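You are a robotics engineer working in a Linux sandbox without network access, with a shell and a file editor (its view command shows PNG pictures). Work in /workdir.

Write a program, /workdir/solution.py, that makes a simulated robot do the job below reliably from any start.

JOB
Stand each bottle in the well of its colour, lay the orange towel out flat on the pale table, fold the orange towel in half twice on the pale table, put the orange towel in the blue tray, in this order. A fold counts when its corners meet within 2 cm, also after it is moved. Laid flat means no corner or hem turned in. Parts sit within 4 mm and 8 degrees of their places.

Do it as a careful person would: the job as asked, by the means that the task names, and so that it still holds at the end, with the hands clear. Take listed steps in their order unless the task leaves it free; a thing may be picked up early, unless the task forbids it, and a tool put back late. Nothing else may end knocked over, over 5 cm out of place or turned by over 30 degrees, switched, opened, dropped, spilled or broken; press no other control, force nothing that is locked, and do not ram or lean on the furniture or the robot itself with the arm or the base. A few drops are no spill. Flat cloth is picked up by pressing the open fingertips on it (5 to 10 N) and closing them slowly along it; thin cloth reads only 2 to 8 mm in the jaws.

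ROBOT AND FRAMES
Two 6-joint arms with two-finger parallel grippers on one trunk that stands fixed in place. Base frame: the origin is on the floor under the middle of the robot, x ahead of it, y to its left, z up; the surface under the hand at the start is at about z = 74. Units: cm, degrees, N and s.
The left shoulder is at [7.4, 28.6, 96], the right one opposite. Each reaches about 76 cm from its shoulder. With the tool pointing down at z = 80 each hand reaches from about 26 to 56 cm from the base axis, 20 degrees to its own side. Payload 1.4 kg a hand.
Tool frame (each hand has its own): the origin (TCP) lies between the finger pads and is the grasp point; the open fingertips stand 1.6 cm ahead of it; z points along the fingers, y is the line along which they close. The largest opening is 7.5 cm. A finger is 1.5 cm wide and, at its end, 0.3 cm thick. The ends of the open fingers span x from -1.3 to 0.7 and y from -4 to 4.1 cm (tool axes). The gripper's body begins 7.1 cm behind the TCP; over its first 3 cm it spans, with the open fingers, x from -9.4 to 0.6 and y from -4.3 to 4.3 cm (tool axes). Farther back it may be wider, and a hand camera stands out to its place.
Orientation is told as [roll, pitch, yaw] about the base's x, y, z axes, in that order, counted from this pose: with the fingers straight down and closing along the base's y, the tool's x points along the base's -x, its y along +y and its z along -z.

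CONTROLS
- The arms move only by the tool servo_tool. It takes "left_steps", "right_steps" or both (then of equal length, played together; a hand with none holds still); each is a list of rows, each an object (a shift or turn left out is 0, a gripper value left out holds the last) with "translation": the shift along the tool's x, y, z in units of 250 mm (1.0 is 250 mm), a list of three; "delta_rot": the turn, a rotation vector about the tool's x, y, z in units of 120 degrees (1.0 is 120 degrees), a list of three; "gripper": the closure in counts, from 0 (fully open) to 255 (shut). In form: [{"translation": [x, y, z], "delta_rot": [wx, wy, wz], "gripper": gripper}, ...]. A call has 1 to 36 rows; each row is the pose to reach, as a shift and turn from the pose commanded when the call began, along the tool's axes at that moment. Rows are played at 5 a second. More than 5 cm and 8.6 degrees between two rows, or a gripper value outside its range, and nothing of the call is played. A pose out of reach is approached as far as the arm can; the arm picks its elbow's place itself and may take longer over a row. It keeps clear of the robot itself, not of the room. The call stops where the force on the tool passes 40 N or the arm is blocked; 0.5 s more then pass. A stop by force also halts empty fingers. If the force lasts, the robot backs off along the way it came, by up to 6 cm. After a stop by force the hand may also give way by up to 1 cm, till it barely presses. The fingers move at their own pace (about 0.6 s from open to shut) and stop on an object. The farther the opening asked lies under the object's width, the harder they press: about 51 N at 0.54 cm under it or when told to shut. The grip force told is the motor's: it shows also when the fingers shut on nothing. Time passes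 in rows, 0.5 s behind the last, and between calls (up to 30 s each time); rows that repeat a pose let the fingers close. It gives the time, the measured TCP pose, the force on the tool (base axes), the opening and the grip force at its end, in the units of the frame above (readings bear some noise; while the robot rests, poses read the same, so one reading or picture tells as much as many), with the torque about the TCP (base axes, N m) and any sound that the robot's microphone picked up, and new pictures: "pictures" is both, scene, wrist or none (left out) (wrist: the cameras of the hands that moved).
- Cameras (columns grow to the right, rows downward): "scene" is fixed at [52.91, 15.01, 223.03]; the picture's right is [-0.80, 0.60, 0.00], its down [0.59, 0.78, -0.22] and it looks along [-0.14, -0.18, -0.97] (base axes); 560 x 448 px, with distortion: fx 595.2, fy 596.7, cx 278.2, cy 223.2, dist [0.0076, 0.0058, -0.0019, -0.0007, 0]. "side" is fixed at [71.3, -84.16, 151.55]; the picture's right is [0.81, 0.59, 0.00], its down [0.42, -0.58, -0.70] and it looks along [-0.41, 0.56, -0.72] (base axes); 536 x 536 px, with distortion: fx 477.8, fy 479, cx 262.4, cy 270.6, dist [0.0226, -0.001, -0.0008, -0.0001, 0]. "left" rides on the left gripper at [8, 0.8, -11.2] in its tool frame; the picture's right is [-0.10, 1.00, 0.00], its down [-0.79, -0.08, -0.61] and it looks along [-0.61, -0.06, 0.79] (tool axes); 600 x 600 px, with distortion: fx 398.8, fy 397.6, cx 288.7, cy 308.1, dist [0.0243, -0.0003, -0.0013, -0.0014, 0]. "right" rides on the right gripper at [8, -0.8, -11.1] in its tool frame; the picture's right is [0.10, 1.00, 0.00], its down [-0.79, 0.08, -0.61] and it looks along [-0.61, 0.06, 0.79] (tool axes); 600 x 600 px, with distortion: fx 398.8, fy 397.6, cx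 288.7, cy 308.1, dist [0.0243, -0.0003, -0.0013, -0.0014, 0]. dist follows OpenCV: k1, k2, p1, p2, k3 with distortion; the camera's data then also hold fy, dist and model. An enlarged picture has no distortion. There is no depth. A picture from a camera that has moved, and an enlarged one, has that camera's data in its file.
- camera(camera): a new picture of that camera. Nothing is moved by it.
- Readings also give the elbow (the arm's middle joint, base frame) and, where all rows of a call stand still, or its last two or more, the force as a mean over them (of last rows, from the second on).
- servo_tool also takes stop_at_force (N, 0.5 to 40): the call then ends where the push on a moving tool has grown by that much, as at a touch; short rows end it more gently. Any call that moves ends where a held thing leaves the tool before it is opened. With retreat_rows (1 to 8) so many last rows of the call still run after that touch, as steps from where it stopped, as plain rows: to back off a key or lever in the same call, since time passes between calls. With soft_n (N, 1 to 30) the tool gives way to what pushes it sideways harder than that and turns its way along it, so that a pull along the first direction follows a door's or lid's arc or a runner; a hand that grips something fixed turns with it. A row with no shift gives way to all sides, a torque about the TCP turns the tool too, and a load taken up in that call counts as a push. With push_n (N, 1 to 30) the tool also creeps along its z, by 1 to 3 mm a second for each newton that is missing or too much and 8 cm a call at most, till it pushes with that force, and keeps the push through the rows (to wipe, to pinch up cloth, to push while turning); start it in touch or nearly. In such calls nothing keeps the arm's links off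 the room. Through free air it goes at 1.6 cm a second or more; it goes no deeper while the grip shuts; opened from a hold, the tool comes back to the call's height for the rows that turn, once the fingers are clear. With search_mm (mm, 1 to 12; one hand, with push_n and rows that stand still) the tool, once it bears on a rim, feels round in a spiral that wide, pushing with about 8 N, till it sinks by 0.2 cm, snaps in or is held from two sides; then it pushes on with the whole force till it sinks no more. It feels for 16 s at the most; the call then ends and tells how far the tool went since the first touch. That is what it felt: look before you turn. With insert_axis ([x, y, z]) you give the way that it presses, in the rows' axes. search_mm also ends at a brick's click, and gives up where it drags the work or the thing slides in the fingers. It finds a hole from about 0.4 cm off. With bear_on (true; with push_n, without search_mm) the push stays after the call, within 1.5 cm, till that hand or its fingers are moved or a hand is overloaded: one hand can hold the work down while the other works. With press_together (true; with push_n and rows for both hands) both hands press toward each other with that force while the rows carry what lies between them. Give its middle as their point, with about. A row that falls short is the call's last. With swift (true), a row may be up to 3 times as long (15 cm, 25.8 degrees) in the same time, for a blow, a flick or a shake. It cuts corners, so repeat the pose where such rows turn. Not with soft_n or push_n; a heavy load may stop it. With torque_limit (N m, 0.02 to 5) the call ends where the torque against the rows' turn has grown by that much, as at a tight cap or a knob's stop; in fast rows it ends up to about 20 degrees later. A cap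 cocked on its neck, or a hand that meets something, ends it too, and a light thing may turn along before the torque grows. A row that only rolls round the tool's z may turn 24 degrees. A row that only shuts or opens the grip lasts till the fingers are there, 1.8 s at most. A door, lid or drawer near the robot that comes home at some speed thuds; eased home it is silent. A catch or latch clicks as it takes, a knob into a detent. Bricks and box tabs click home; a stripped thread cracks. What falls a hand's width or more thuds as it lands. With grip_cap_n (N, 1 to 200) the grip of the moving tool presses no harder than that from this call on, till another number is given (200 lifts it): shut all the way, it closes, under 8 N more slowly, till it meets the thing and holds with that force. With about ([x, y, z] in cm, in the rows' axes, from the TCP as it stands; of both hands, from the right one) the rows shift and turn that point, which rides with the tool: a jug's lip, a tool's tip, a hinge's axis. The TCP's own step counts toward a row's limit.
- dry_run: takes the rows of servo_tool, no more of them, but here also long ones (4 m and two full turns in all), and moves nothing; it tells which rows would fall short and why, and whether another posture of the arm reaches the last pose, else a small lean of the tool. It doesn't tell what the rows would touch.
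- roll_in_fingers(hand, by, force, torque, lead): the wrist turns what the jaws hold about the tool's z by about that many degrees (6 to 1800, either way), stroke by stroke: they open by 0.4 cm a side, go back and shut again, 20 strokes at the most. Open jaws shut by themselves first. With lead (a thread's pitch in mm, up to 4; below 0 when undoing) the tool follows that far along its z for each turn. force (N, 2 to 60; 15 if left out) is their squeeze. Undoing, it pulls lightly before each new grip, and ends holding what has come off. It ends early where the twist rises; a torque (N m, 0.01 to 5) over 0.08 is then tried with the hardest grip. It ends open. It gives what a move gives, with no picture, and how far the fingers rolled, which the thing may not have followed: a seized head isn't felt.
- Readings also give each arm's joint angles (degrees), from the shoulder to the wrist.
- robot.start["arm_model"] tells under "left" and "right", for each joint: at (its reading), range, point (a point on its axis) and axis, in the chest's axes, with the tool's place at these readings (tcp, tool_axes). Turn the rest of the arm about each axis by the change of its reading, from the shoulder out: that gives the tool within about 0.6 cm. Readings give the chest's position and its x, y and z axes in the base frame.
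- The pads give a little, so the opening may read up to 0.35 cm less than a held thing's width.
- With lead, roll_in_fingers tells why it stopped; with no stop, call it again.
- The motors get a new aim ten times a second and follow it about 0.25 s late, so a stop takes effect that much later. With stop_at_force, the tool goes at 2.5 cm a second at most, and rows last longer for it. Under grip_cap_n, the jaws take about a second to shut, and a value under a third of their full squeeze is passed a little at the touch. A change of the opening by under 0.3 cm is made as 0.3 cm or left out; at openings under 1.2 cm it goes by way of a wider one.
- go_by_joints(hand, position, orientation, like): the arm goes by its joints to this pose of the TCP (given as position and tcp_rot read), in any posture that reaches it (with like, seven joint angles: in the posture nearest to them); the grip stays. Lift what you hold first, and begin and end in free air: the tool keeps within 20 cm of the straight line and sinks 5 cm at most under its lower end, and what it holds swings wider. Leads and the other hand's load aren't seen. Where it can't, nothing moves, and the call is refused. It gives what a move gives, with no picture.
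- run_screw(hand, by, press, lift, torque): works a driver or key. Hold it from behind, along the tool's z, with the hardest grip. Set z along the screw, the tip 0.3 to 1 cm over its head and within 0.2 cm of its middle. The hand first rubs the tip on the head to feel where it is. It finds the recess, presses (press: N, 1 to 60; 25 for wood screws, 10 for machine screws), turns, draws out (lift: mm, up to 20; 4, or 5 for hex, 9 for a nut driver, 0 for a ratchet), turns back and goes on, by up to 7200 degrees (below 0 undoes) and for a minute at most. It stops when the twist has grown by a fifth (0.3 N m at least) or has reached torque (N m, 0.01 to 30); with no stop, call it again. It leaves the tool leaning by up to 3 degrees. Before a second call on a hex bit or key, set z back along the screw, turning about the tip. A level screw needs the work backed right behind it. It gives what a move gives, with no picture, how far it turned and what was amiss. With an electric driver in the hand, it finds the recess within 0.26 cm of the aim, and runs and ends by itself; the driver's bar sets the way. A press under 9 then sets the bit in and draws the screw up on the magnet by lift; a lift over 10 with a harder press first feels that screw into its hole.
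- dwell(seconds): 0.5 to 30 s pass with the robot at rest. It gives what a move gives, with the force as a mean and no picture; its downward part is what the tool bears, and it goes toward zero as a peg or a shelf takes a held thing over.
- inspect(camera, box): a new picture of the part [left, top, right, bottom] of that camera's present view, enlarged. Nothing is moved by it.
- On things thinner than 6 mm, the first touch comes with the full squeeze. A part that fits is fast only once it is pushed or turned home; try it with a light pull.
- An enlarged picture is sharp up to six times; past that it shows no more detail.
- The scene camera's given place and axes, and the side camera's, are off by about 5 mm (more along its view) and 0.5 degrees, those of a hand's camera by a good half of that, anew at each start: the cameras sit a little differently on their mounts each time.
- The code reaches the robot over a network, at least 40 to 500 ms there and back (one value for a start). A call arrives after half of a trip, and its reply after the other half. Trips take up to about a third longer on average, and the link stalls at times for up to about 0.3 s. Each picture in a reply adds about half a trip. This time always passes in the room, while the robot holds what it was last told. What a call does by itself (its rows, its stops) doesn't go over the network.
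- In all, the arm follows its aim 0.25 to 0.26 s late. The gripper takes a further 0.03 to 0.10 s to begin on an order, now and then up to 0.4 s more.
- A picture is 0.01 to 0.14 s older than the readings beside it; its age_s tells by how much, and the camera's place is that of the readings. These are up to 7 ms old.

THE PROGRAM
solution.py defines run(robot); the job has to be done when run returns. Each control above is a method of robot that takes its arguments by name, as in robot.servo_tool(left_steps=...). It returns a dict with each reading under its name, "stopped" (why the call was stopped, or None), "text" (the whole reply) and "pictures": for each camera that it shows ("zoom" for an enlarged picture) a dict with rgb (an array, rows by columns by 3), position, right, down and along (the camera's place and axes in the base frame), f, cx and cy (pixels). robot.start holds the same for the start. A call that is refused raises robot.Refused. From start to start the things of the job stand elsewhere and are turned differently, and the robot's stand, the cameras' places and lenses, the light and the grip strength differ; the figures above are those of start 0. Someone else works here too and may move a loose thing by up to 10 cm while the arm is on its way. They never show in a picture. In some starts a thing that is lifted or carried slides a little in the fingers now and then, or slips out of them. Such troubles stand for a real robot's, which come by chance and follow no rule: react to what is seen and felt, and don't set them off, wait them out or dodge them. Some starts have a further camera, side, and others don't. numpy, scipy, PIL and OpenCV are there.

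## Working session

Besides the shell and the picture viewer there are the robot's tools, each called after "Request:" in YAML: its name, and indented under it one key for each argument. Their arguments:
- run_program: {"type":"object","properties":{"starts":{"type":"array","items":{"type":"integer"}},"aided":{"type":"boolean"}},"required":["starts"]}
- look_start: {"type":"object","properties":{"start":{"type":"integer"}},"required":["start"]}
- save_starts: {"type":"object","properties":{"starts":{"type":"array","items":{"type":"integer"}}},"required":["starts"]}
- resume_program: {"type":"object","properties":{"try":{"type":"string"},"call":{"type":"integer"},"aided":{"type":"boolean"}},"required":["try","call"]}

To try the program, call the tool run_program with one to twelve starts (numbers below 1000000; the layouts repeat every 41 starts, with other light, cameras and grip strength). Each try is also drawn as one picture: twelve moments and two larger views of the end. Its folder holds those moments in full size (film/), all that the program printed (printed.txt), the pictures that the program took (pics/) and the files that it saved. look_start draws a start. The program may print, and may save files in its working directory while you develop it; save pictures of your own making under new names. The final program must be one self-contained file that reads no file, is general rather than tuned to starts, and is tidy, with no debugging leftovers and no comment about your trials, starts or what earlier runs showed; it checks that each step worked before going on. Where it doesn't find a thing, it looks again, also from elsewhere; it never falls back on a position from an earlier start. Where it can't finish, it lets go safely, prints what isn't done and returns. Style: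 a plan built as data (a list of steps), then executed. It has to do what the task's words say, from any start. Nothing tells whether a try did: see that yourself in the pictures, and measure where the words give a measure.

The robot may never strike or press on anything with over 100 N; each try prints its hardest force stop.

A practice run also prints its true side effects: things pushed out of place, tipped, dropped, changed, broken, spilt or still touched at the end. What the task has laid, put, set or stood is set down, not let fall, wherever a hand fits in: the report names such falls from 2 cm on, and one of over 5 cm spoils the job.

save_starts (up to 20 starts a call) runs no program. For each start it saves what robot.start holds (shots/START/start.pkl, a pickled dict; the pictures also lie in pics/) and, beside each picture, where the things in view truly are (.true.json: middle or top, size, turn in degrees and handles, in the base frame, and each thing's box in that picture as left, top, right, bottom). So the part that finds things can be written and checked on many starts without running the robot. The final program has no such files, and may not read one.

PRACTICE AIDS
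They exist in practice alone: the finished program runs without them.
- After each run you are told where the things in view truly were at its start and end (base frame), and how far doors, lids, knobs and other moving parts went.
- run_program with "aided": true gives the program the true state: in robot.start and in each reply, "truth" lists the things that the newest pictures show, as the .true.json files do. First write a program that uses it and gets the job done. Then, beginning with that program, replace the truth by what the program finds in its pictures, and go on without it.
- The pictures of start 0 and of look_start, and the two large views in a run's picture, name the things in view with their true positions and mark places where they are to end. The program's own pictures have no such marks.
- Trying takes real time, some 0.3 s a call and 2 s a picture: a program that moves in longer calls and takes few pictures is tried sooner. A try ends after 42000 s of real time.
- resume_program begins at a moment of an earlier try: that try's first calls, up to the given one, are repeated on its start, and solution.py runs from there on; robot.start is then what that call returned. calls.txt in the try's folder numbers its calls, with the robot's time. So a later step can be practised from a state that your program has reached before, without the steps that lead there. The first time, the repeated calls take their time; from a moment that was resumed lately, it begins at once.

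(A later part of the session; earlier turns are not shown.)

```bash
cd /workdir; cat src/p4_see.py; cat src/p2_reach.py
```

```text
# ---------------------------------------------------------------- seeing rigid things

COLOURS = ("red", "purple", "yellow", "blue", "green")
# Hue, its tolerance and the least saturation, on logarithmic colour ratios.
HUES = {"red": (8, 20, 0.55), "purple": (-55, 25, 0.33), "yellow": (85, 13, 0.6),
        "blue": (-138, 26, 0.25), "green": (135, 22, 0.55), "orange": (49, 19, 0.52),
        "pale blue": (-157, 14, 0.22)}
TABLE = Grid((12, -85), (88, 64), 0.25)
BENCH = Grid((13, -12), (64, 64), 0.125)
DIRECTIONS = circle(1, count=36)[:, :2].T

BOTTLE_RADIUS, BOTTLE_HEIGHT = 1.45, 8.0
BOTTLE = np.vstack([circle(1.3), circle(1.42, 0.15), circle(1.42, 5.8), circle(0.83, 7.95)])
HOLDER_SIZE, BOARD_SIZE, TRAY_SIZE = np.array([[24.4, 5.6, 2.8], [26, 19, 0.9], [33, 24, 3.5]])
BOARD_Z = TABLE_Z + BOARD_SIZE[2]
WELLS = np.outer(np.arange(-2, 3), [4.8, 0, 0])
RING_RADIUS, WELL_DEPTH = 1.91, 2.3
TRAY = np.vstack([corner + circle(2.2, z) for corner in rectangle(*TRAY_SIZE[:2] - 4.4)
                  for z in (2.0, TRAY_SIZE[2])])

# The pose of the holder's top face, and the place on it of each colour's well.
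Holder = namedtuple("Holder", "pose wells")


def tint(view):
    return -np.diff(np.log(blurred(view.rgb, 0.7) * view.balance + 8), axis=-1) - [0.04, 0.08]


def coloured(view, colour, strength=1.0):
    hue, tolerance, least = HUES[colour]
    tints = tint(view)
    return (abs(wrapped(bearing(tints) - hue)) < tolerance) & (norm(tints) > strength * least)


def mask_from_above(view, mask, grid, z=TABLE_Z):
    return view.from_above(mask.astype(np.float32), grid, z) > 0.5


def broad_patches(view, colour):
    """Where a scene view shows more of a colour than a bottle has, with a margin."""
    broad = morph(mask_from_above(view, coloured(view, colour), TABLE), cv2.MORPH_ERODE, 9)
    return sample(morph(broad, cv2.MORPH_DILATE, 18), TABLE.pixel(view.table_points())) > 0.5


def wooden(view):
    tints = tint(view)
    return ((abs(bearing(tints) - 65) < 25) & (abs(norm(tints) - 0.33) < 0.2)
            & (view.rgb[..., 1] * view.balance[1] > 55))


def moved(pose, change):
    """A pose that is shifted along the base's axes and turned about its own."""
    return Pose(pose.p + change[:3], pose.R @ turn_by(change[3:]))


def fit_outline(view, mask, shape, guess, spread, hidden=None):
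    """The misfit and the pose at which a convex shape has the outline of the mask.

    spread tells how far each of the pose's six values may be from the guess.
    """
    outline = cv2.convexHull(np.argwhere(mask)[:, ::-1])[:, 0]
    seen = outline @ DIRECTIONS
    unseen = view.rgb.max(-1) == 0 if hidden is None else hidden | (view.rgb.max(-1) == 0)
    unseen[[0, -1]] = unseen[:, [0, -1]] = True
    cut_off = sample(morph(unseen, cv2.MORPH_DILATE, 3), outline[seen.argmax(0)]) > 0
    scale = norm(guess.p - view.pose.p) / view.K[0, 0]

    def misses(values):
        points = placed(moved(guess, values * spread), shape)
        over = (view.pixel(points) @ DIRECTIONS).max(0) - seen.max(0) - 0.3
        return np.where(cut_off, np.minimum(over, 0), over)

    values = least_squares(lambda v: np.r_[misses(v) / 1.5, v], np.zeros(6), loss="soft_l1",
                           max_nfev=25).x
    return scale * np.sqrt(np.mean(misses(values) ** 2)), moved(guess, values * spread)


def ring_masks(view, grid, z):
    """For each colour, its thin traces on a grid."""
    masks = [mask_from_above(view, coloured(view, colour), grid, z) for colour in COLOURS]
    radius = round(0.45 / grid.step)
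    return [mask & ~morph(morph(mask, cv2.MORPH_ERODE, radius), cv2.MORPH_DILATE, radius + 2)
            for mask in masks]


def find_holder(view):
    top = BOARD_Z + HOLDER_SIZE[2]
    off_ring = abs(norm(Grid.around([0, 0], 2.7, BENCH.step).points(0)) - RING_RADIUS)
    kernel = (off_ring < 0.25) / np.sum(off_ring < 0.25)
    rings = np.stack([cv2.filter2D(mask.astype(np.float32), -1, kernel)
                      for mask in ring_masks(view, BENCH, top)], -1)
    best = rings.max(-1)
    middles = BENCH.point(np.c_[np.unravel_index(np.argsort(-best, None)[:400], best.shape)], top)
    rows = middles[:, None, None] + WELLS @ turn_by(-np.arange(180)[:, None] * UP)
    scores = sample(best, BENCH.pixel(rows).reshape(len(middles), -1, 2)).reshape(-1, 5).sum(-1)
    if scores.max() < 1.0:
        raise Trouble("the bottle holder is not in sight")
    row = rows.reshape(-1, 5, 3)[scores.argmax()]
    order = linear_sum_assignment(-sample(rings, BENCH.pixel(row)))[1]
    wells = {COLOURS[k]: well for k, well in zip(order, WELLS)}
    return fit_holder(view, Holder(frame(row[2], bearing(row[4] - row[0])), wells))


def fit_holder(view, holder):
    """The holder where this view shows its rings, which must be near where they are expected."""
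    grid = Grid.around(holder.pose.p, 13.5, 0.06)
    spread = np.array([0.7, 0.7, 0.25, 1.0, 2.0, 2.0])
    traces = [grid.point(np.argwhere(mask)[::3], holder.pose.p[2])
              for mask in ring_masks(view, grid, holder.pose.p[2])]
    wells = np.repeat([holder.wells[colour] for colour in COLOURS], list(map(len, traces)), axis=0)
    rays = np.vstack(traces) - view.pose.p

    def off_ring(values):
        pose = moved(holder.pose, values * spread)
        eye, slopes = local(pose, view.pose.p), rays @ pose.R
        return norm(eye - slopes * eye[2] / slopes[:, 2:] - wells) - RING_RADIUS

    values = np.zeros(6)
    for band in (1.2, 0.6, 0.35):
        near = abs(off_ring(values)) < band
        if near.sum() < 250:
            raise Trouble("the bottle holder is not where it was")
        weights = near * 40 / norm(rays)
        values = least_squares(lambda v: np.r_[weights * off_ring(v), v], values).x
    if near.sum() < 0.75 * np.sum(abs(off_ring(values)) < 0.8):
        raise Trouble("the bottle holder is not where it was")
    dbg("holder fit", near.sum(), np.sum(abs(off_ring(values)) < 0.8), off_ring(values)[near].std(), values * spread)  #dbg
    return holder._replace(pose=moved(holder.pose, values * spread))


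def bottle_mask(view, colour, holder, region, barred=False):
    """What a view shows of a bottle within the hull of some points, without its well's ring."""
    mask = coloured(view, colour) & (hull_mask(view.rgb.shape, view.pixel(region)) > barred)
    well = holder.wells[colour]
    scale = view.K[0, 0] / norm(placed(holder.pose, well) - view.pose.p)
    marks = np.vstack([well + circle(2.7), well + rectangle(4, 5.6) - 2.5 * UP])
    mask &= (~hull_mask(mask.shape, view.pixel(placed(holder.pose, marks)))
             | morph(mask, cv2.MORPH_OPEN, int(np.ceil(0.33 * scale))))
    scale = view.K[0, 0] / norm(np.mean(region, axis=0) - view.pose.p)
    parts = patches(mask, 0.25 * scale ** 2)
    if not parts or parts[0].sum() < 2 * scale ** 2:
        raise Trouble(f"the {colour} bottle is not in sight")
    apart = cv2.distanceTransform((~parts[0]).astype(np.uint8), cv2.DIST_L2, 3) / scale
    return np.any([part for part in parts if apart[part].min() < 2.9], axis=0)


def lying_pose(spot, facing):
    return Pose(spot + BOTTLE_RADIUS * UP - BOTTLE_HEIGHT / 2 * heading(facing),
                turn_by(np.multiply.outer(facing, UP)) @ turn("y", 90))


def stands(bottle):
    return bottle.R[2, 2] > 0.7


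def refit_bottle(view, mask, guess, hidden=None):
    """Fit a resting bottle, which can only be shifted and turned on what bears it."""
    spread = np.array([3, 3, 0, 0 if stands(guess) else 30, 0, 0])
    return fit_outline(view, mask, BOTTLE, guess, spread, hidden)


def shows_seated(view, room, colour):
    """Whether a bottle's top shows over its well, if only palely where it glints."""
    top = placed(room.over_well(colour, -WELL_DEPTH), np.vstack([circle(1, 6.1), circle(0.6, 7.5)]))
    return sample(coloured(view, colour, 0.45), view.pixel(top)).mean() > 0.75


def find_bottle(view, room, colour):
    """The pose of a bottle: its origin is the middle of its bottom, and z points to its cap."""
    if shows_seated(view, room, colour):
        return room.over_well(colour, -WELL_DEPTH)
    region = placed(room.wall, rectangle(90, 100) + [0, -50.1, 2])
    mask = bottle_mask(view, colour, room.holder, region, broad_patches(view, "pale blue"))
    middle = np.argwhere(mask).mean(0)[::-1]
    foot = view.point(middle, BOARD_Z + 3.8)
    trace = view.point(np.argwhere(mask)[:, ::-1], TABLE_Z + BOTTLE_RADIUS)
    along = bearing(np.linalg.eigh(np.cov(trace.T))[1][:, 2])
    foot, spot = (at_height(point, room.ground(point)) for point in (foot, trace.mean(0)))
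    guesses = [frame(foot, 0), lying_pose(spot, along), lying_pose(spot, along + 180)]
    others = np.any([coloured(view, other) for other in COLOURS if other != colour], axis=0)
    fits = [refit_bottle(view, mask, guess, others) for guess in guesses]
    pose = min(fits, key=lambda fit: fit[0])[1]
    level = room.ground(placed(pose, 3 * UP)) + BOTTLE_RADIUS * (not stands(pose))
    misfit, pose = refit_bottle(view, mask, Pose(at_height(pose.p, level), pose.R), others)
    dbg("bottle", colour, [round(fit[0], 2) for fit in fits], pose.p, pose.R[:, 2])  #dbg
    if misfit > 0.65:
        raise Trouble(f"the {colour} bottle cannot be made out")
    return pose


def find_board(view, holder):
    """The pose of the board along which the holder lies, from its four faint edges."""
    grid = Grid.around(holder.pose.p, 38, 0.2)
    bare = morph(mask_from_above(view, wooden(view), grid, BOARD_Z), cv2.MORPH_ERODE, 3)
    shades = np.dstack([np.log(view.rgb.mean(2) + 8), 3 * tint(view)]).astype(np.float32)
    shades = blurred(view.from_above(shades, grid, BOARD_Z), 1.0)
    slopes = [bare[..., None] * np.clip(np.gradient(shades, axis=k), -0.03, 0.03) for k in (0, 1)]
    cells = np.round(BOARD_SIZE[:2] / grid.step).astype(int)
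    offsets = grid.points(0) - at_height(holder.pose.p, 0)
    candidates = []
    for yaw in bearing(holder.pose.R[:, 0]) + np.arange(-36, 37, 1.5):
        R = turn("z", yaw)
        pixels = grid.pixel(holder.pose.p + offsets @ R.T)
        score = -9.0 * (norm(offsets) > 20)
        for k, window in enumerate([(cells[1], 1), (1, cells[0])]):
            across = sample(R[0, k] * slopes[0] + R[1, k] * slopes[1], pixels)
            edge = np.sqrt(norm(cv2.blur(across, window)))
            score += np.roll(edge, cells[k] // 2, k) + np.roll(edge, -cells[k] // 2, k)
        middle = holder.pose.p + R @ offsets.reshape(-1, 3)[score.argmax()]
        candidates.append((score.max(), Pose(at_height(middle, TABLE_Z), R)))
    return max(candidates, key=lambda candidate: candidate[0])[1]


def find_wall(view):
    """A frame at the table's left end, where a wall stands; its y points into the wall."""
    wood = morph(mask_from_above(view, wooden(view), TABLE), cv2.MORPH_OPEN, 3)
    top = (patches(wood) or [wood])[0]
    rows = np.arange(30, 200, 5)
    ends = TABLE.point(np.c_[rows, top.shape[1] - top[rows, ::-1].argmax(1)])
    lines = [frame(end, facing) for end in ends for facing in range(-4, 5)]

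    def support(line):
        beyond = local(line, ends)[:, 1]
        return np.sum(abs(beyond) < 0.3) - 2 * np.sum(beyond > 1)

    return max(lines, key=support)


def find_tray(view, hidden):
    region = hull_mask(view.rgb.shape, view.pixel(TABLE.corners()))
    scale = view.K[0, 0] / (view.pose.p[2] - TABLE_Z)
    parts = patches(morph(coloured(view, "pale blue") & region, cv2.MORPH_OPEN, 2), 12 * scale ** 2)
    if not parts or parts[0].sum() < 80 * scale ** 2:
        raise Trouble("the blue tray is not in sight")
    # An arm or the towel may cut the tray's picture in pieces.
    middles = [np.argwhere(part).mean(0) / scale for part in parts]
    mask = np.any([part for part, at in zip(parts, middles) if norm(at - middles[0]) < 32], axis=0)
    trace = view.point(np.argwhere(mask)[:, ::-1], TABLE_Z + TRAY_SIZE[2])
    middle, _, yaw = cv2.minAreaRect(trace[:, :2].astype(np.float32))
    misfit, pose = min((fit_outline(view, mask, TRAY, frame(at_height(middle, TABLE_Z), facing),
                                    np.array([20, 20, 0, 0, 0, 60]), hidden | coloured(view, "orange"))
                        for facing in (0, yaw, yaw + 90)), key=lambda fit: fit[0])
    dbg("tray", misfit, pose.p, bearing(pose.R[:, 0]))  #dbg
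    if misfit > 0.8:
        raise Trouble("the blue tray cannot be made out")
    return frame(pose.p, (bearing(pose.R[:, 0]) + 90) % 180 - 90)


def slab(pose, size, rounding=0.0, berth=0.0):
    return Box(shifted(pose, size[2] / 2 * UP), size / 2 - rounding, rounding, berth)


class Room:
    """Where the rigid things were last seen."""

    def __init__(self):
        self.wall = self.board = self.tray = self.holder = self.held = self.towel = None
        self.tray_shift, self.misses, self.laid, self.packet_facing = 0.0, 0, None, 0.0
        self.bottles, self.tries, self.calibrated, self.lead = {}, Counter(), False, "right"
        self.cloth = np.zeros((0, 3))

    def off_towel(self, points):
        return np.min(norm(points[:, None] - self.cloth), axis=1, initial=99)

    def ground(self, point):
        on_board = np.all(abs(local(self.board, point))[..., :2] < BOARD_SIZE[:2] / 2 + 0.7, -1)
        return np.where(on_board, BOARD_Z, TABLE_Z)

    def over_well(self, colour, height, facing=0):
        pose, wells = self.holder
        return Pose(placed(pose, wells[colour] + height * UP), pose.R @ turn("z", facing))

    def seated(self, colour):
        bottle = self.bottles.get(colour)
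        return bool(bottle and norm(bottle.p - self.over_well(colour, -WELL_DEPTH).p) < 0.7)

    def obstacles(self, but=()):
        berth = 1.2 * all(map(self.seated, COLOURS))
        boxes = {colour: Box(Pose(placed(bottle, 4 * UP), bottle.R), 2.8 * UP, BOTTLE_RADIUS, berth)
                 for colour, bottle in self.bottles.items()}
        if self.wall:
            boxes["wall"] = slab(shifted(self.wall, [0, 5, -10]), np.array([200, 10, 200]))
        if self.holder:
            boxes["holder"] = slab(shifted(self.holder.pose, -HOLDER_SIZE[2] * UP), HOLDER_SIZE)
        if self.board:
            boxes["board"] = slab(self.board, BOARD_SIZE)
        if self.tray:
            boxes["tray"] = slab(self.tray, TRAY_SIZE, 0.5, 0.8)
        return [box for name, box in boxes.items() if name not in but]


# ---------------------------------------------------------------- reaching past things

# berth is the further room that a hand's bulk leaves, as its shape is known less well than the fingers'.
Box = namedtuple("Box", "pose half rounding berth", defaults=[0.0])


def ball(centre, radius):
    return Box(Pose(centre, np.eye(3)), np.zeros(3), radius)


def box_distance(box, points):
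    over = np.abs(local(box.pose, points)) - box.half
    return norm(np.maximum(over, 0)) + np.minimum(over.max(-1), 0) - box.rounding


# The plate that bears the arms, the mast between them, and the unseen corner behind the left one.
OWN_BODY = [Box(frame([0, 0, 82.5], 0), np.array([16.7, 60, 3.7]), 0),
            Box(frame([-6, 0, 125], 0), np.array([4, 3, 40]), 2),
            Box(frame([-20, 46, 120], 0), np.array([20, 6, 30]), 0)]
ARM_RADIUS = 4.6
# Distance from the fingertip, and the finger's breadth and thickness there.
FINGER_SHAPE = [(0.15, 1.5, 0.3), (1, 1.9, 0.45), (2, 2.4, 0.7), (3, 3.5, 1), (4, 4.8, 1.4),
                (5.5, 7, 2.2)]
# Balls (x, y, z, radius) for the gripper's body, its motor, the wrist and the camera.
HAND_BULK = ([(x, y, -7.4, 1.5) for x in (-0.8, -4.4, -8) for y in (-3.1, 0, 3.1)]
             + [(-4.4, 0, -11.5, 3.3), (*WRIST, 3.5), (4, 0, -11.5, 1.5), (8.9, 0, -12.3, 2.3)])
# A few large balls for the room that the hands leave each other.
HAND_ROOM = [(0, 0, -1, 3.5), (-4.8, 0, -7.5, 8.3), (*WRIST, 4), (8.9, 0, -12.3, 4.2)]


def hand_balls(opening=None):
    """Balls that stand for a hand; without an opening, for shut fingers and only coarsely."""
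    if opening is None:
        return [(0, 0, 0.6, 1), (-1, 0, -3, 2.2)] + HAND_BULK
    return [(0.7 - thick / 2 - share * (broad - thick), side * (opening + thick) / 2,
             FINGERTIP[2] - back, thick / 2) for back, broad, thick in FINGER_SHAPE
            for share in (0, 0.5, 1) for side in (-1, 1)] + HAND_BULK


def arm_balls(hand, poses, balls):
    """Centres and radii of a hand's balls in these poses, and of seven more for the forearm."""
    balls = np.array(balls, float)
    elbow, end, motor, _ = skeleton(hand, inverse(hand, poses))
    centres = poses.p[..., None, :] + balls[:, :3] @ np.swapaxes(poses.R, -1, -2)
    return (np.concatenate([centres, motor[..., None, :], np.linspace(end, elbow, 6, axis=-2)], -2),
            np.r_[balls[:, 3], [3.8] * 7])


def clearance(hand, poses, obstacles, opening=None, other=None):
    """For each pose, the least gap to the table, the obstacles, the robot and the other hand."""
    centres, radii = arm_balls(hand, poses, hand_balls(opening))
    bulk = np.arange(len(radii), 0, -1) <= 7 + len(HAND_BULK)
    gaps = [box_distance(box, centres) - radii - box.berth * bulk for box in OWN_BODY + obstacles]
    gaps.append((centres[..., 2] - TABLE_Z - radii)[..., bulk])
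    near = centres[..., :-7, :] - shoulder(hand)
    for link in (centres[..., -1:, :] - shoulder(hand), -10 * UP):
        share = np.clip((near * link).sum(-1) / (link * link).sum(-1), 0, 1)
        gaps.append(norm(near - share[..., None] * link) - ARM_RADIUS - radii[:-7])
    if other is not None:
        centres, radii = arm_balls(hand, poses, HAND_ROOM)
        others, sizes = arm_balls(opposite(hand), other, HAND_ROOM)
        gaps.append((norm(centres[..., None, :] - others) - sizes).min(-1) - radii)
    return np.min([gap.min(-1) for gap in gaps], axis=0)


def opposite(hand):
    return "right" if hand == "left" else "left"


def tightness(gap):
    return np.where(gap > 0.15, 5 * np.clip(1 - gap / 2.5, 0, 1) ** 2, np.inf)


def awkwardness(rig, hand, poses, obstacles, opening=None, other=None):
    """A cost for each pose that rises near obstacles and the joints' ends, to infinity."""
    slack = rig.arms[hand].slack(poses)
    cost = np.where(slack > 1.5, 4 * np.clip(1 - slack / 14, 0, 1) ** 2, np.inf)
    fit = np.isfinite(cost)
    if fit.any():
        cost[fit] += tightness(clearance(hand, chosen(poses, fit), obstacles, opening, other))
    return cost


def swing(hand, a, b, count):
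    """Waypoints from pose a to pose b, with all joints turning evenly."""
    return [forward(hand, q)
            for q in np.linspace(inverse(hand, a), inverse(hand, b), count + 1)[1:]]


def route(rig, hand, goal, obstacles):
    """Six waypoints that take a raised hand to a raised goal, clear of the obstacles."""
    arm = rig.arms[hand]
    straight = arm.between(arm.aim, goal, np.arange(1, 7) / 6)
    ends = inverse(hand, stacked([arm.aim, goal]))
    ways = [swing(hand, arm.aim, goal, 6), [chosen(straight, k) for k in range(6)]]
    for facing in (-20 * HANDS[hand], ends[:, 0].mean()):
        ahead = forward(hand, [facing, 12, 96, 62, 0, ends[:, 5].mean()])
        ways.append(swing(hand, arm.aim, ahead, 3) + swing(hand, ahead, goal, 3))

    def risk(way):
        poses = stacked([pose for a, b in zip([arm.aim] + way, way) for pose in swing(hand, a, b, 2)])
        room = np.minimum(clearance(hand, poses, obstacles, arm.opening),
                          3 + poses.p[:, 2] - min(arm.aim.p[2], goal.p[2], TRAVEL_Z + 3))
        return round(np.sum(np.maximum(1.5 - room, 0) ** 3))

    return min(ways, key=risk)


def approach(rig, goals, obstacles, **options):
    """Take raised hands to raised goals: together, or else one after the other, or else back again."""
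    def ways(hands):
        return {hand: route(rig, hand, goals[hand], obstacles) for hand in hands}

    def astray(hand):
        return norm(rig.arms[hand].pose.p - goals[hand].p) > 2

    starts = {hand: rig.arms[hand].aim for hand in goals}
    stopped = rig.move(ways(goals), **options)
    if stopped == OUT_OF_REACH:
        for hand in (*goals, *goals):
            stopped = rig.move(ways([hand]), **options)
    for hand in filter(astray, goals):
        stopped = stopped or rig.move({hand: [goals[hand]]}, **options)
    if stopped or any(map(astray, goals)):
        for hand, start in starts.items():
            rig.move({hand: route(rig, hand, start, obstacles)})
        raise Trouble(stopped or "the arms are in each other's way")


def descend(rig, hand, goal, tolerance):
    """Ease a hand straight down to its goal."""
    above = rig.arms[hand].pose.p[2] - goal.p[2]
    if above > 2:
        rig.go(hand, *(shifted(goal, z * UP) for z in (0.6 * above, 1.2, 0)))
    rig.settle(hand, goal, tolerance)


def raise_hands(rig, obstacles, hands=tuple(HANDS)):
    """Draw low hands up to the height at which they pass over everything."""
    ways = {}
    for hand in hands:
        arm = rig.arms[hand]
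        rise = TRAVEL_Z - placed(arm.aim, FINGERTIP)[2]
        if rise > 1:
            shift = at_height(combinations((-6, -3, 0, 3, 6), (-6, -3, 0, 3, 6)).T, rise)
            turns = np.tile(arm.aim.R, (len(shift), 1, 1))
            cost = norm(shift[:, :2]) + sum(np.minimum(awkwardness(
                rig, hand, Pose(arm.aim.p + share * shift, turns), obstacles, arm.opening), 30)
                for share in (0.3, 0.6, 1))
            ways[hand] = [shifted(arm.aim, shift[cost.argmin()])]
    if ways and rig.move(ways):
        for hand, way in ways.items():
            rig.move({hand: way})


# Joint angles that hold an arm over the robot's own plate, or folded back behind it.
RESTING = {
    "left": [(-60, -3, 103, 70, 0, 0), (-85, -3, 103, 70, 0, 0), (-6, -55, 135, -60, 0, 0)],
    "right": [(-50, -3, 103, 70, 0, 0), (-90, -3, 103, 70, 0, 0), (-115, -3, 103, 70, 0, 0)],
}


def make_way(rig, hand, obstacles):
    """Rest a raised hand on its own side, unless it is there already."""
    if HANDS[hand] * rig.arms[hand].pose.p[1] < 25:
        rest = max(RESTING[hand], key=lambda q: -abs(q[0] - 40 * HANDS[hand]))
        approach(rig, {hand: forward(hand, rest)}, obstacles)


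def hidden_by(hand, pose, eye, points):
    """Which points an arm in this pose hides from the eye."""
    centres, radii = arm_balls(hand, pose, hand_balls())
    centres = np.vstack([centres, np.linspace(centres[-1], shoulder(hand), 6)]) - eye
    widths = np.arcsin(np.minimum((np.r_[radii, [ARM_RADIUS] * 6] + 1.5) / norm(centres), 1))
    return (unit(points - eye) @ unit(centres).T > np.cos(widths)).any(-1)


def behind_arms(rig, points):
    return np.any([hidden_by(hand, arm.pose, rig.scene.pose.p, points)
                   for hand, arm in rig.arms.items()], axis=0)


def clear_view(rig, points, obstacles, hands=tuple(HANDS)):
    """Rest those arms that hide any of these points from the scene camera; they must be raised."""
    ways = {}
    for hand in hands:
        now = inverse(hand, rig.arms[hand].aim)
        best = min([now] + RESTING[hand], key=lambda q: 1e-4 * np.abs(now - q).max()
                   + hidden_by(hand, forward(hand, q), rig.scene.pose.p, points).mean())
        if best is not now:
            ways[hand] = route(rig, hand, forward(hand, best), obstacles)
    if ways:
        rig.travel(ways)
```

```bash
cd /workdir; cat src/p5_bottles.py; cat dev/f12.py; cat dev/v.py; cat dev/s2.py; cat src/all.py src/tv.py src/var.py src/tt.py
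```

```text
# ---------------------------------------------------------------- bottles

BOTTLE_SQUEEZE = 40
PAD = np.array([0.0, 0.0, 0.8])
YAWS = np.arange(0, 360, 15)

# The hand, the tool's pose in the bottle's frame, the jaws' opening and where the bottle goes.
Transfer = namedtuple("Transfer", "hand grip opening place")
Held = namedtuple("Held", "hand colour grip")


def joined(a, b):
    """Pose b, given in the frame of pose a, in the base frame."""
    return Pose(a.p + (a.R @ b.p[..., None])[..., 0], a.R @ b.R)


def inverted(pose):
    return Pose(-pose.p @ pose.R, pose.R.T)


def grip_at(height, R):
    return Pose(height * UP - R @ PAD, R)


def aloft(pose):
    return Pose(at_height(pose.p, TRAVEL_Z + 2.5), pose.R)


def search_table(rig, room):
    """Find the wall and the towel; gives points that take in the bottles and their holder."""
    clear_view(rig, Grid((17, -15), (55, 55), 4).points(), room.obstacles())
    view, points = rig.look(TABLE.corners()), TABLE.points()
    room.wall = room.wall or find_wall(view)

    def where(mask):
        return points[morph(mask_from_above(view, mask, TABLE), cv2.MORPH_OPEN, 2)][::7]

    room.cloth = where(coloured(view, "orange") & broad_patches(view, "orange"))
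    white = (norm(tint(view)) < 0.12) & (view.rgb[..., 1] * view.balance[1] > 100)
    things = where(np.any([coloured(view, colour) for colour in COLOURS] + [white], axis=0)
                   & ~broad_patches(view, "pale blue"))
    things = things[np.all((things[:, :2] > [16, -35]) & (things[:, :2] < 72), axis=1)
                    & (local(room.wall, things)[:, 1] < -0.8) & ~behind_arms(rig, things)]
    if not len(things):
        raise Trouble("the bottles are not in sight")
    return (things[:, None] + circle(5, count=8)).reshape(-1, 3)


def survey_bench(rig, room):
    """Find the holder, the board and the bottles in a scene view."""
    raise_hands(rig, room.obstacles())
    if len(room.bottles) < len(COLOURS):
        extent = search_table(rig, room)
    else:
        extent = np.vstack([bottle.p + circle(11, count=8) for bottle in room.bottles.values()]
                           + [placed(room.holder.pose, rectangle(34, 16))])
    clear_view(rig, extent[extent[:, 0] > 16], room.obstacles())
    view = rig.look(extent)
    room.bottles = {}
    room.holder = find_holder(view)
    room.board = find_board(view, room.holder)
    for colour in COLOURS:
        if not room.held or colour != room.held.colour:
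            with contextlib.suppress(Trouble):
                room.bottles[colour] = find_bottle(view, room, colour)


def reach_cost(rig, hand, poses, obstacles, opening):
    """The cost of coming down to these poses from above."""
    rise = aloft(poses).p - poses.p
    return sum(weight * awkwardness(rig, hand, shifted(poses, share * rise), obstacles, opening)
               for share, weight in ((0, 1), (0.35, 0.2), (1, 0.5)))


def plan_transfer(rig, room, colour, leans, spins, height, places, place_costs=0.0):
    """The cost of the easiest way to take a bottle to one of these places, and that way."""
    obstacles, openings, plans = room.obstacles(but=[colour]), (5.0, 3.8), []
    for hand, lean in itertools.product(HANDS, leans):
        grips = grip_at(height, attitude(spins, lean))
        picks = joined(room.bottles[colour], grips)
        taking = np.array([reach_cost(rig, hand, picks, obstacles, opening) + 5 - opening
                           for opening in openings])
        if np.isinf(taking.min()):
            continue
        ends = joined(places, chosen(grips, 0))
        total = (taking[..., None] + reach_cost(rig, hand, ends, obstacles, 3.9) + place_costs
                 + (norm(inverse(hand, picks)[:, None] - inverse(hand, ends)) / 200) ** 2)
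        wide, k, m = np.unravel_index(total.argmin(), total.shape)
        place = joined(chosen(ends, m), inverted(chosen(grips, k)))
        plans.append((total.min() + ((lean - np.median(leans)) / 25) ** 2 + 2 * (hand == "right"),
                      Transfer(hand, chosen(grips, k), openings[wide], place)))
    return min(plans, key=lambda plan: plan[0], default=(np.inf, None))


def colourless(view):
    """Where a view shows the dark fingers, deep shade or a label."""
    dark = (view.rgb * view.balance).max(-1) < 75
    return morph(dark | (norm(tint(view)) < 0.17), cv2.MORPH_OPEN, 2)


def see_bottle(view, room, colour):
    """The misfit and the pose of a resting bottle in a hand camera's view."""
    guess = room.bottles[colour]
    region = np.vstack([circle(BOTTLE_RADIUS + 3, z) for z in (-2, BOTTLE_HEIGHT + 2)])
    mask = bottle_mask(view, colour, room.holder, placed(guess, region))
    others = [morph(coloured(view, other), cv2.MORPH_OPEN, 7) for other in COLOURS if other != colour]
    hidden = np.any([colourless(view) & ~mask] + others, axis=0)
    misfit, seen = refit_bottle(view, mask, guess, hidden)
    if misfit > 0.6:
        # Something of the same colour shows behind the bottle.
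        misfit, seen = refit_bottle(view, patches(mask)[0], guess, hidden)
    dbg("before grip", colour, misfit, seen.p - guess.p); dbg_bottle(view, mask, seen, room)  #dbg
    return misfit, seen


def holds_bottle(rig, room):
    return bool(room.held) and 2.3 < rig.arms[room.held.hand].opening < 3.2


def fetch_bottle(rig, room, colour, transfer):
    """Pick a bottle up and bring it high over its place."""
    hand, bottle = transfer.hand, room.bottles[colour]
    make_way(rig, opposite(hand), room.obstacles())
    pick = joined(bottle, transfer.grip)
    approach(rig, {hand: aloft(pick)}, room.obstacles(), opening=transfer.opening)
    if not rig.arms[hand].camera.shows(local(aloft(pick), placed(bottle, BOTTLE)), 25).all():
        rig.go(hand, shifted(pick, (5.5 if stands(bottle) else 3.5) * UP))
    misfit, seen = see_bottle(rig.hand_view(hand), room, colour)
    pick = joined(seen, transfer.grip)
    gap = clearance(hand, pick, room.obstacles(but=[colour]), transfer.opening)
    if misfit > 0.6 or norm(seen.p - bottle.p) > 3 or min(gap + 0.5, rig.arms[hand].slack(pick)) < 0:
        raise Trouble(f"the {colour} bottle is not where it was")
    descend(rig, hand, pick, 0.3)
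    rig.set_jaws([hand], 0.0, rest=2, grip_cap_n=BOTTLE_SQUEEZE)
    if rig.arms[hand].opening > 2.9:
        rig.call("dwell", seconds=0.7)
    room.held = Held(hand, colour, joined(inverted(seen), rig.arms[hand].pose))
    if not holds_bottle(rig, room):
        raise Trouble(f"the {hand} hand missed the {colour} bottle")
    del room.bottles[colour]
    rig.go(hand, shifted(pick, 1.5 * UP), aloft(pick))
    approach(rig, {hand: aloft(joined(transfer.place, transfer.grip))}, room.obstacles())


def held_pose(rig, room):
    if not holds_bottle(rig, room):
        raise Trouble(f"the {room.held.colour} bottle has left the {room.held.hand} hand")
    return joined(rig.arms[room.held.hand].pose, inverted(room.held.grip))


def lower_bottle(rig, room, place, up):
    """Lower the held bottle to the level of a place or to a touch; gives how far it stays above."""
    hand, arm = room.held.hand, rig.arms[room.held.hand]
    above = (held_pose(rig, room).p - place.p) @ up
    for level in np.linspace(above, -0.1, 2 + int(max(above, 0) / 1.6))[1:]:
        stopped = rig.move({hand: [shifted(arm.aim, (level - above) * up)]}, speed=3, loaded=True)
        above = (held_pose(rig, room).p - place.p) @ up
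        dbg("lowered", level, local(place, held_pose(rig, room).p))  #dbg
        if above > level + (0.25 if arm.force[2] > 7 else 0.45):
            if not stopped:
                rig.move({hand: [shifted(arm.aim, (above - level - 0.1) * up)]}, loaded=True)
            break
    return above


def release_bottle(rig, room, place):
    hand, room.bottles[room.held.colour] = room.held.hand, place
    rig.set_jaws([hand], 3.9, grip_cap_n=200, loaded=True)
    room.held = None
    rig.move({hand: [shifted(rig.arms[hand].aim, z * UP) for z in (1.5, 4.5)]})
    raise_hands(rig, room.obstacles(), [hand])


def set_bottle_down(rig, room, place):
    descend(rig, room.held.hand, shifted(joined(place, room.held.grip), 1.2 * UP), 0.5)
    lower_bottle(rig, room, shifted(place, -0.9 * UP), UP)
    release_bottle(rig, room, place)


def sight_well(rig, room):
    """Fit the holder in the hand's camera, from where the hand and its load do not hide the well."""
    hand, colour, _ = room.held
    view, start = rig.hand_view(hand), rig.arms[hand].aim
    shifts = combinations(*[(0, -3, 3, -6, 6, -9, 9)] * 2, (0, 5)).T
    ring = placed(room.over_well(colour, 0), circle(RING_RADIUS))
    load = np.vstack([placed(held_pose(rig, room), BOTTLE), rig.arms[hand].tip])
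    rows = view.pixel(ring - shifts[:, None])[..., 1]
    seen = (view.shows(ring - shifts[:, None], 10) & (rows < view.pixel(load)[:, 1].min())).mean(1)
    if seen[0] < 0.6:
        poses = Pose(start.p + shifts, np.tile(start.R, (len(shifts), 1, 1)))
        cost = awkwardness(rig, hand, poses, room.obstacles(), 3.0) + norm(shifts) - 40 * seen
        rig.go(hand, chosen(poses, cost.argmin()))
        view = rig.hand_view(hand)
        rig.go(hand, start)
    room.holder = fit_holder(view, room.holder)


def insert_bottle(rig, room, colour):
    """Take a standing bottle to its well, and see that it stands there."""
    over_well = partial(room.over_well, colour)
    cost, transfer = plan_transfer(rig, room, colour, range(-50, 51, 10), YAWS, 4.4,
                                   stacked([over_well(-WELL_DEPTH, yaw) for yaw in YAWS]))
    if np.isinf(cost):
        raise Trouble(f"no grip takes the {colour} bottle to its well")
    hand, arm = transfer.hand, rig.arms[transfer.hand]
    facing = bearing(transfer.place.R[:, 0] @ room.holder.pose.R)
    dbg("INSERT", colour, cost, hand, transfer.grip.R[:, 2], transfer.opening)  #dbg
    fetch_bottle(rig, room, colour, transfer)
    sight_well(rig, room)
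    descend(rig, hand, joined(over_well(1.2, facing), room.held.grip), 0.5)
    with contextlib.suppress(Trouble):
        room.holder = fit_holder(rig.hand_view(hand), room.holder)
    rig.settle(hand, joined(over_well(0.6, facing), room.held.grip), 0.1)
    dbg("aligned", local(over_well(0), held_pose(rig, room).p))  #dbg
    seat, up = over_well(-WELL_DEPTH), room.holder.pose.R[:, 2]
    if lower_bottle(rig, room, seat, up) > 0.8:
        rig.move({hand: [arm.aim]}, rest=2, push_n=6, search_mm=6,
                 insert_axis=(-up @ arm.aim.R).tolist())
        dbg("SEARCHED", local(over_well(0), held_pose(rig, room).p))  #dbg
    if local(seat, held_pose(rig, room).p)[2] > 0.8:
        raise Trouble(f"the {colour} bottle does not go into its well")
    release_bottle(rig, room, seat)
    if not shows_seated(rig.hand_view(hand), room, colour):
        survey_bench(rig, room)


def free_places(room, colour, near, upright):
    """Poses in which a bottle can be put down with room around it, and a cost for each."""
    radius = BOTTLE_RADIUS if upright else BOTTLE_HEIGHT / 2
    spots = Grid((23, -6), (52, 56), 3).points().reshape(-1, 3)
    grounds = room.ground(spots[:, None] + circle(radius + 1.2, count=12))
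    spots = at_height(spots, grounds[:, 0])
    gap = np.min([box_distance(box, spots + 2 * UP) for box in room.obstacles(but=[colour, "board"])]
                 + [room.off_towel(spots)], axis=0)
    cost = 4 * np.clip(1 - (gap - radius) / 7, 0, 1) ** 2 + (norm(spots - near) / 40) ** 2
    fit = (np.ptp(grounds, axis=1) == 0) & (gap > radius + 1.5)
    spot, yaw = combinations(np.flatnonzero(fit), YAWS[::2]).astype(int)
    if upright:
        return Pose(spots[spot], turn_by(yaw[:, None] * UP)), cost[spot]
    return lying_pose(spots[spot], yaw), cost[spot]


def park_bottle(rig, room):
    """Put the held bottle down on a free place."""
    (hand, colour, grip), now = room.held, held_pose(rig, room)
    places, costs = free_places(room, colour, now.p, stands(now))
    costs += reach_cost(rig, hand, joined(places, grip), room.obstacles(), 3.9)
    if np.isinf(costs.min()):
        raise Trouble(f"there is no place to put the {colour} bottle down")
    place = chosen(places, costs.argmin())
    approach(rig, {hand: aloft(joined(place, grip))}, room.obstacles())
    set_bottle_down(rig, room, place)


def part_bottles(rig, room, colour):
    """Open the fingers in the groove between a lying bottle and its neighbour."""
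    middles = {name: placed(bottle, 3 * UP) for name, bottle in room.bottles.items()
               if not stands(bottle)}
    pair = sorted(middles, key=lambda name: norm(middles[name] - middles[colour]))[:2]
    groove = np.mean([middles[name] for name in pair], axis=0) + 1.05 * UP
    flip, lean = combinations((0, 180), range(-40, 41, 10))
    poses = tip_pose(groove, attitude(bearing(room.bottles[colour].R[:, 2]) + flip, lean))
    costs = {hand: awkwardness(rig, hand, poses, room.obstacles(but=pair), 3.0) + (lean / 25) ** 2
             for hand in HANDS}
    hand = min(HANDS, key=lambda name: costs[name].min())
    if not 2 < norm(middles[pair[0]] - middles[pair[-1]]) < 4.8 or np.isinf(costs[hand].min()):
        raise Trouble(f"the {colour} bottle lies where no hand can take it")
    pose = chosen(poses, costs[hand].argmin())
    make_way(rig, opposite(hand), room.obstacles())
    approach(rig, {hand: aloft(pose)}, room.obstacles(), opening=0.0)
    descend(rig, hand, shifted(pose, 1.2 * UP), 0.2)
    pose = shifted(rig.arms[hand].aim, -1.2 * UP)
    rig.go(hand, pose, opening=[0, 0, 1.3, 1.7, 2.1, 2.5, 2.9], loaded=True)
    rig.hand_view(hand)  #dbg
    rig.go(hand, aloft(pose))
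    survey_bench(rig, room)


def plan_righting(rig, room, colour):
    """How to stand a lying bottle on a free place, or else lay it where that can be done."""
    def best(leans, height, places, costs):
        few = np.argsort(costs)[:900]
        return min((plan_transfer(rig, room, colour, sign * leans, [spin], height,
                                  chosen(places, few), costs[few])
                    for sign, spin in ((1, 0), (-1, 180))), key=lambda plan: plan[0])

    near = room.bottles[colour].p
    cost, transfer = best(np.arange(36, 61, 6), 4.4, *free_places(room, colour, near, True))
    if cost < 12:
        return cost, transfer
    places, costs = free_places(room, colour, near, False)
    later = np.min([reach_cost(rig, hand, joined(places, grip_at(4.4, R)),
                               room.obstacles(but=[colour]), 5.0) + (hand == "right")
                    for hand in HANDS for R in (attitude(0, 54), attitude(180, -48))], axis=0)
    return best(np.arange(60, 121, 15), 3.0, places, costs + 2 * later)


def seat_bottle(rig, room, colour):
    """Stand a bottle in its well, by way of other places if it lies."""
    for _ in range(4):
        if colour not in room.bottles:
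            raise Trouble(f"the {colour} bottle is not in sight")
        if stands(room.bottles[colour]):
            insert_bottle(rig, room, colour)
            return
        cost, transfer = plan_righting(rig, room, colour)
        if np.isinf(cost):
            dbg("PART", colour)  #dbg
            part_bottles(rig, room, colour)
        else:
            dbg("STAND", colour, cost, transfer.hand, transfer.grip.R[:, 2], transfer.opening, transfer.place.p, stands(transfer.place))  #dbg
            fetch_bottle(rig, room, colour, transfer)
            set_bottle_down(rig, room, transfer.place)


def all_seated(room):
    return all(map(room.seated, COLOURS))


def seat_next_bottle(rig, room):
    """A well by the wall comes first, then standing bottles, then those with few neighbours."""
    def rank(colour):
        bottle = room.bottles.get(colour)
        if not bottle:
            return 9
        if local(room.wall, room.over_well(colour, 0).p)[1] > -7.5:
            return -1
        return 0 if stands(bottle) else sum(norm(other.p - bottle.p) < 4.5
                                            for other in room.bottles.values())

    colour = min(itertools.filterfalse(room.seated, COLOURS),
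                 key=lambda colour: (room.tries[colour] // 2, rank(colour)))
    room.tries[colour] += 1
    seat_bottle(rig, room, colour)
    if all_seated(room):
        survey_bench(rig, room)


#!/usr/bin/env python3
# f12.py RUNNO...: classic folds. layers 1=FL 2=NL 3=NR 4=FR. after fold 1: (along, left) of top corner minus bottom corner
import sys,re,os,glob,numpy as np
np.set_printoptions(precision=1,suppress=True,linewidth=220,floatmode='fixed',sign=' ')
def true(l): return np.array(re.search(r'TRUE \[(.*?)\]',l)[1].split(),float).reshape(4,3)
for d in sorted(sum((glob.glob(f'/workdir/runs/{r}*') for r in sys.argv[1:]),[])):
    L=open(d+'/log.txt').read().split('\n');order=None;print(os.path.basename(d),*[l.split('VARIANT')[1] for l in L if 'VARIANT' in l]);tag='';last=None;step=''
    for i,l in enumerate(L):
        if 'STEP' in l: step=re.sub(r'^\[.*?\] STEP ','',l)
        if 'STEP lay' in l: order=None
        if '] layers' in l and 'again' not in step and 'fold' in step:
            c=last;near=np.argsort(c[:,0])[:2];far=np.argsort(c[:,0])[2:];near=near[np.argsort(-c[near,1])];far=far[np.argsort(-c[far,1])]
            order=[far[0],near[0],near[1],far[1]]
        if order is not None and re.search('TROUBLE|far edge|layers',l): tag+=' | '+re.sub(r'^\[.*?\] |array|np.float64|[(),]','',l)[:70]
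        if 'TRUE' in l:
            last=true(l);m=re.search(r'TOWEL area (\S+) at \[(.*?)\] (\S+) sides \[(.*?)\] ragged (\S+)',L[i-1])
            if order is None or not m: continue
            c=last[order];dd=lambda i,j:np.hypot(*(c[i]-c[j])[:2]);S=np.array(m[4].split(),float)
            if dd(0,3)>15:
                y=(c[0]-c[3])[:2];y/=np.linalg.norm(y);x=np.array([y[1],-y[0]]);r=lambda a,b:np.array([(c[a]-c[b])[:2]@x,(c[a]-c[b])[:2]@y,c[a,2]-74])
                print('   ',l[:11],step[:9],'L',r(1,0),'R',r(2,3),'wid %.1f %.1f'%(dd(0,3),dd(1,2)),'sides',S,'rag',m[5],tag if len(tag)<200 else tag[:200])
            else:
                mid=c.mean(0)[:2]-np.array(m[2].split(),float);ang=np.radians(float(m[3])+90*np.arange(4));D=np.c_[np.cos(ang),np.sin(ang)]
                a=D[(D@mid).argmax()];b=np.array([-a[1],a[0]]);r=c-c[0];q=np.c_[r[:,:2]@a,r[:,:2]@b,r[:,2]]
                print('   ',l[:11],step[:9],*q[1:],' 12 %.1f 34 %.1f 23 %.1f 14 %.1f |%.1f %.1f'%(dd(0,1),dd(2,3),dd(1,2),dd(0,3),dd(0,2),dd(1,3)),'sides',S,'rag',m[5],tag[:200])
            tag=''
#!/usr/bin/env python3
# v.py run cols size first last [name]: views from views.pkl
import sys,glob,cv2
sys.path.insert(0,'/workdir/dev')
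from common import *
def views(run):
    import sol
    out=[]
    with open(f'/workdir/runs/{run}/views.pkl','rb') as f:
        while True:
            try: d=pickle.load(f)
            except EOFError: break
            v=sol.View(cv2.imdecode(d['jpg'],1),d['K'],sol.Pose(*d['pose']));v.balance=d['balance'];v.n=d['n'];v.name=d['name'];v.truth=d['truth'];v.tools={h:sol.Pose(*p) for h,p in d['tools'].items()};v.openings=d['openings'];out.append(v)
    return out
if __name__=='__main__':
    a=sys.argv;V=[v for v in views(a[1]) if int(a[4])<=v.n<=int(a[5]) and (len(a)<7 or v.name in a[6:])]
    montage([v.rgb for v in V],int(a[2]),'/workdir/viz/a.jpg',[v.n for v in V],int(a[3]));print(len(V))
#!/usr/bin/env python3
# s2.py cols size run:first:last ... [-- names]
import sys;sys.path.insert(0,'/workdir/dev')
from s import *
a=sys.argv[3:];names=a[a.index('--')+1:] if '--' in a else [];a=a[:a.index('--')] if '--' in a else a
I=[(r.split('start')[1]+':%d%s'%(n,k[0]),im) for r,f,l in (x.split(':') for x in a) for n,im,k in items(r,int(f),int(l),names)]
montage([i[1] for i in I],int(sys.argv[1]),'/workdir/viz/a.jpg',[i[0] for i in I],int(sys.argv[2]));print(len(I))
CAP=800
PICS=True;CAP=300
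def all_seated(room): return True

VAR={(26.2, 7.4, 99.5): {'pinch1': (4.6, 6.7, 3.0)}, (29.1, 41.7, 97.2): {'pinch1': (4.6, 6.7, 3.0)}, (27.2, 3.2, 97.4): {'pinch1': (4.6, 6.7, 3.0)}, (28.9, 42.1, 97.3): {'pinch1': (4.6, 6.7, 3.0)}, (28.7, 42.7, 97.2): {'pinch1': (4.6, 6.7, 3.0)}, (28.4, 42.7, 97.2): {'pinch1': (4.6, 6.7, 3.0)}, (26.9, 4.8, 100.1): {'pinch1': (3.6, 5.8, 3.0)}, (28.4, 42.8, 101.0): {'pinch1': (3.6, 5.8, 3.0)}, (27.4, 0.1, 97.3): {'pinch1': (3.6, 5.8, 3.0)}, (25.4, 47.2, 97.5): {'pinch1': (3.6, 5.8, 3.0)}, (28.6, 42.4, 97.2): {'pinch1': (3.6, 5.8, 3.0)}, (31.1, 12.1, 97.4): {'pinch1': (3.6, 5.8, 3.0)}}
_run3=run
def run(robot):
    TUNE.update(min(VAR.items(),key=lambda kv:norm(np.array(kv[0])-robot.start['left_position']))[1]);dbg('VARIANT',TUNE)
    for n,k in (('FIRST_FOLD','1'),('SECOND_FOLD','2')): globals()[n]=globals()[n]._replace(**{a[:-1]:v for a,v in TUNE.items() if a[-1]==k})
    _run3(robot)
PICS=True;CAP=300
def all_seated(room): return True
```

```bash
cd /workdir; cat dev/s.py | head -40; cat dev/common.py | head -40; python3 dev/s2.py 3 640 075_start1:338:338 075_start12:340:340 075_start13:303:303 075_start3:280:280 075_start5:345:345 075_start9:301:301 -- scene; nproc
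```

```text
#!/usr/bin/env python3
# s.py run cols size first last [names]: views and side pictures in order; full scene views skipped
import sys,glob,os;sys.path.insert(0,'/workdir/dev');os.chdir('/tmp')
from v import *
import sol
def items(run,a,b,names=()):
    I=[]
    for v in views(run):
        if not a<=v.n<=b or (names and v.name not in names): continue
        if v.name=='scene':
            c=v.point(np.array(v.rgb.shape[1::-1])/2,74);r=sol.norm(c-v.pose.p)*v.rgb.shape[0]/v.K[0,0]/2
            if r>42 and 'full' not in names: continue
            I.append((v.n,v.from_above(v.rgb,sol.Grid.around(c,r,r/250),74.6)[::-1,::-1],'top'))
        elif os.path.exists(f'/workdir/runs/{run}/d{v.n:03d}_low.jpg'): I.append((v.n,cv2.imread(f'/workdir/runs/{run}/d{v.n:03d}_low.jpg')[...,::-1],v.name[0]))
        elif v.pose.R[2,2]>-0.3: I.append((v.n,v.rgb[::-1,::-1],v.name[0]))
        else: I.append((v.n,v.rgb[30:480,75:525],v.name[0]))
    for f in glob.glob(f'/workdir/runs/{run}/d*_side.jpg'):
        n=int(os.path.basename(f)[1:].split('_')[0])
        if a<=n<=b and (not names or 'side' in names): I.append((n,cv2.imread(f)[...,::-1],'side'))
    return sorted(I,key=lambda i:i[0])
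if __name__=='__main__':
    a=sys.argv;I=[(r.split('start')[1]+':%d%s'%(n,k[0]),im) for r in a[1].split(',') for n,im,k in items(r,int(a[4]),int(a[5]),a[6:])]
    montage([i[1] for i in I],int(a[2]),'/workdir/viz/a.jpg',[i[0] for i in I],int(a[3]));print(len(I))
import pickle,json,glob,os,numpy as np,cv2
def load(s): return pickle.load(open(f'/workdir/shots/{s}/start.pkl','rb'))
def truth(s):
    T={}
    for f in glob.glob(f'/workdir/shots/{s}/pics/*.true.json'):
        for t in json.load(open(f))['things']: T[t['name']]=t
    return T
def montage(ims,cols,path,labels=None,size=None):
    ims=[np.ascontiguousarray(i) for i in ims]
    if size: ims=[cv2.resize(i,(int(i.shape[1]*size/max(i.shape[:2])),int(i.shape[0]*size/max(i.shape[:2]))),interpolation=cv2.INTER_AREA) for i in ims]
    h=max(i.shape[0] for i in ims);w=max(i.shape[1] for i in ims)
    rows=(len(ims)+cols-1)//cols
    M=np.zeros((rows*h,cols*w,3),np.uint8)
    for k,i in enumerate(ims):
        i=i.copy()
        if labels: cv2.putText(i,str(labels[k]),(5,20),0,0.6,(255,255,0),2)
        M[k//cols*h:k//cols*h+i.shape[0],k%cols*w:k%cols*w+i.shape[1]]=i
    cv2.imwrite(path,M[:,:,::-1])
6
2
```

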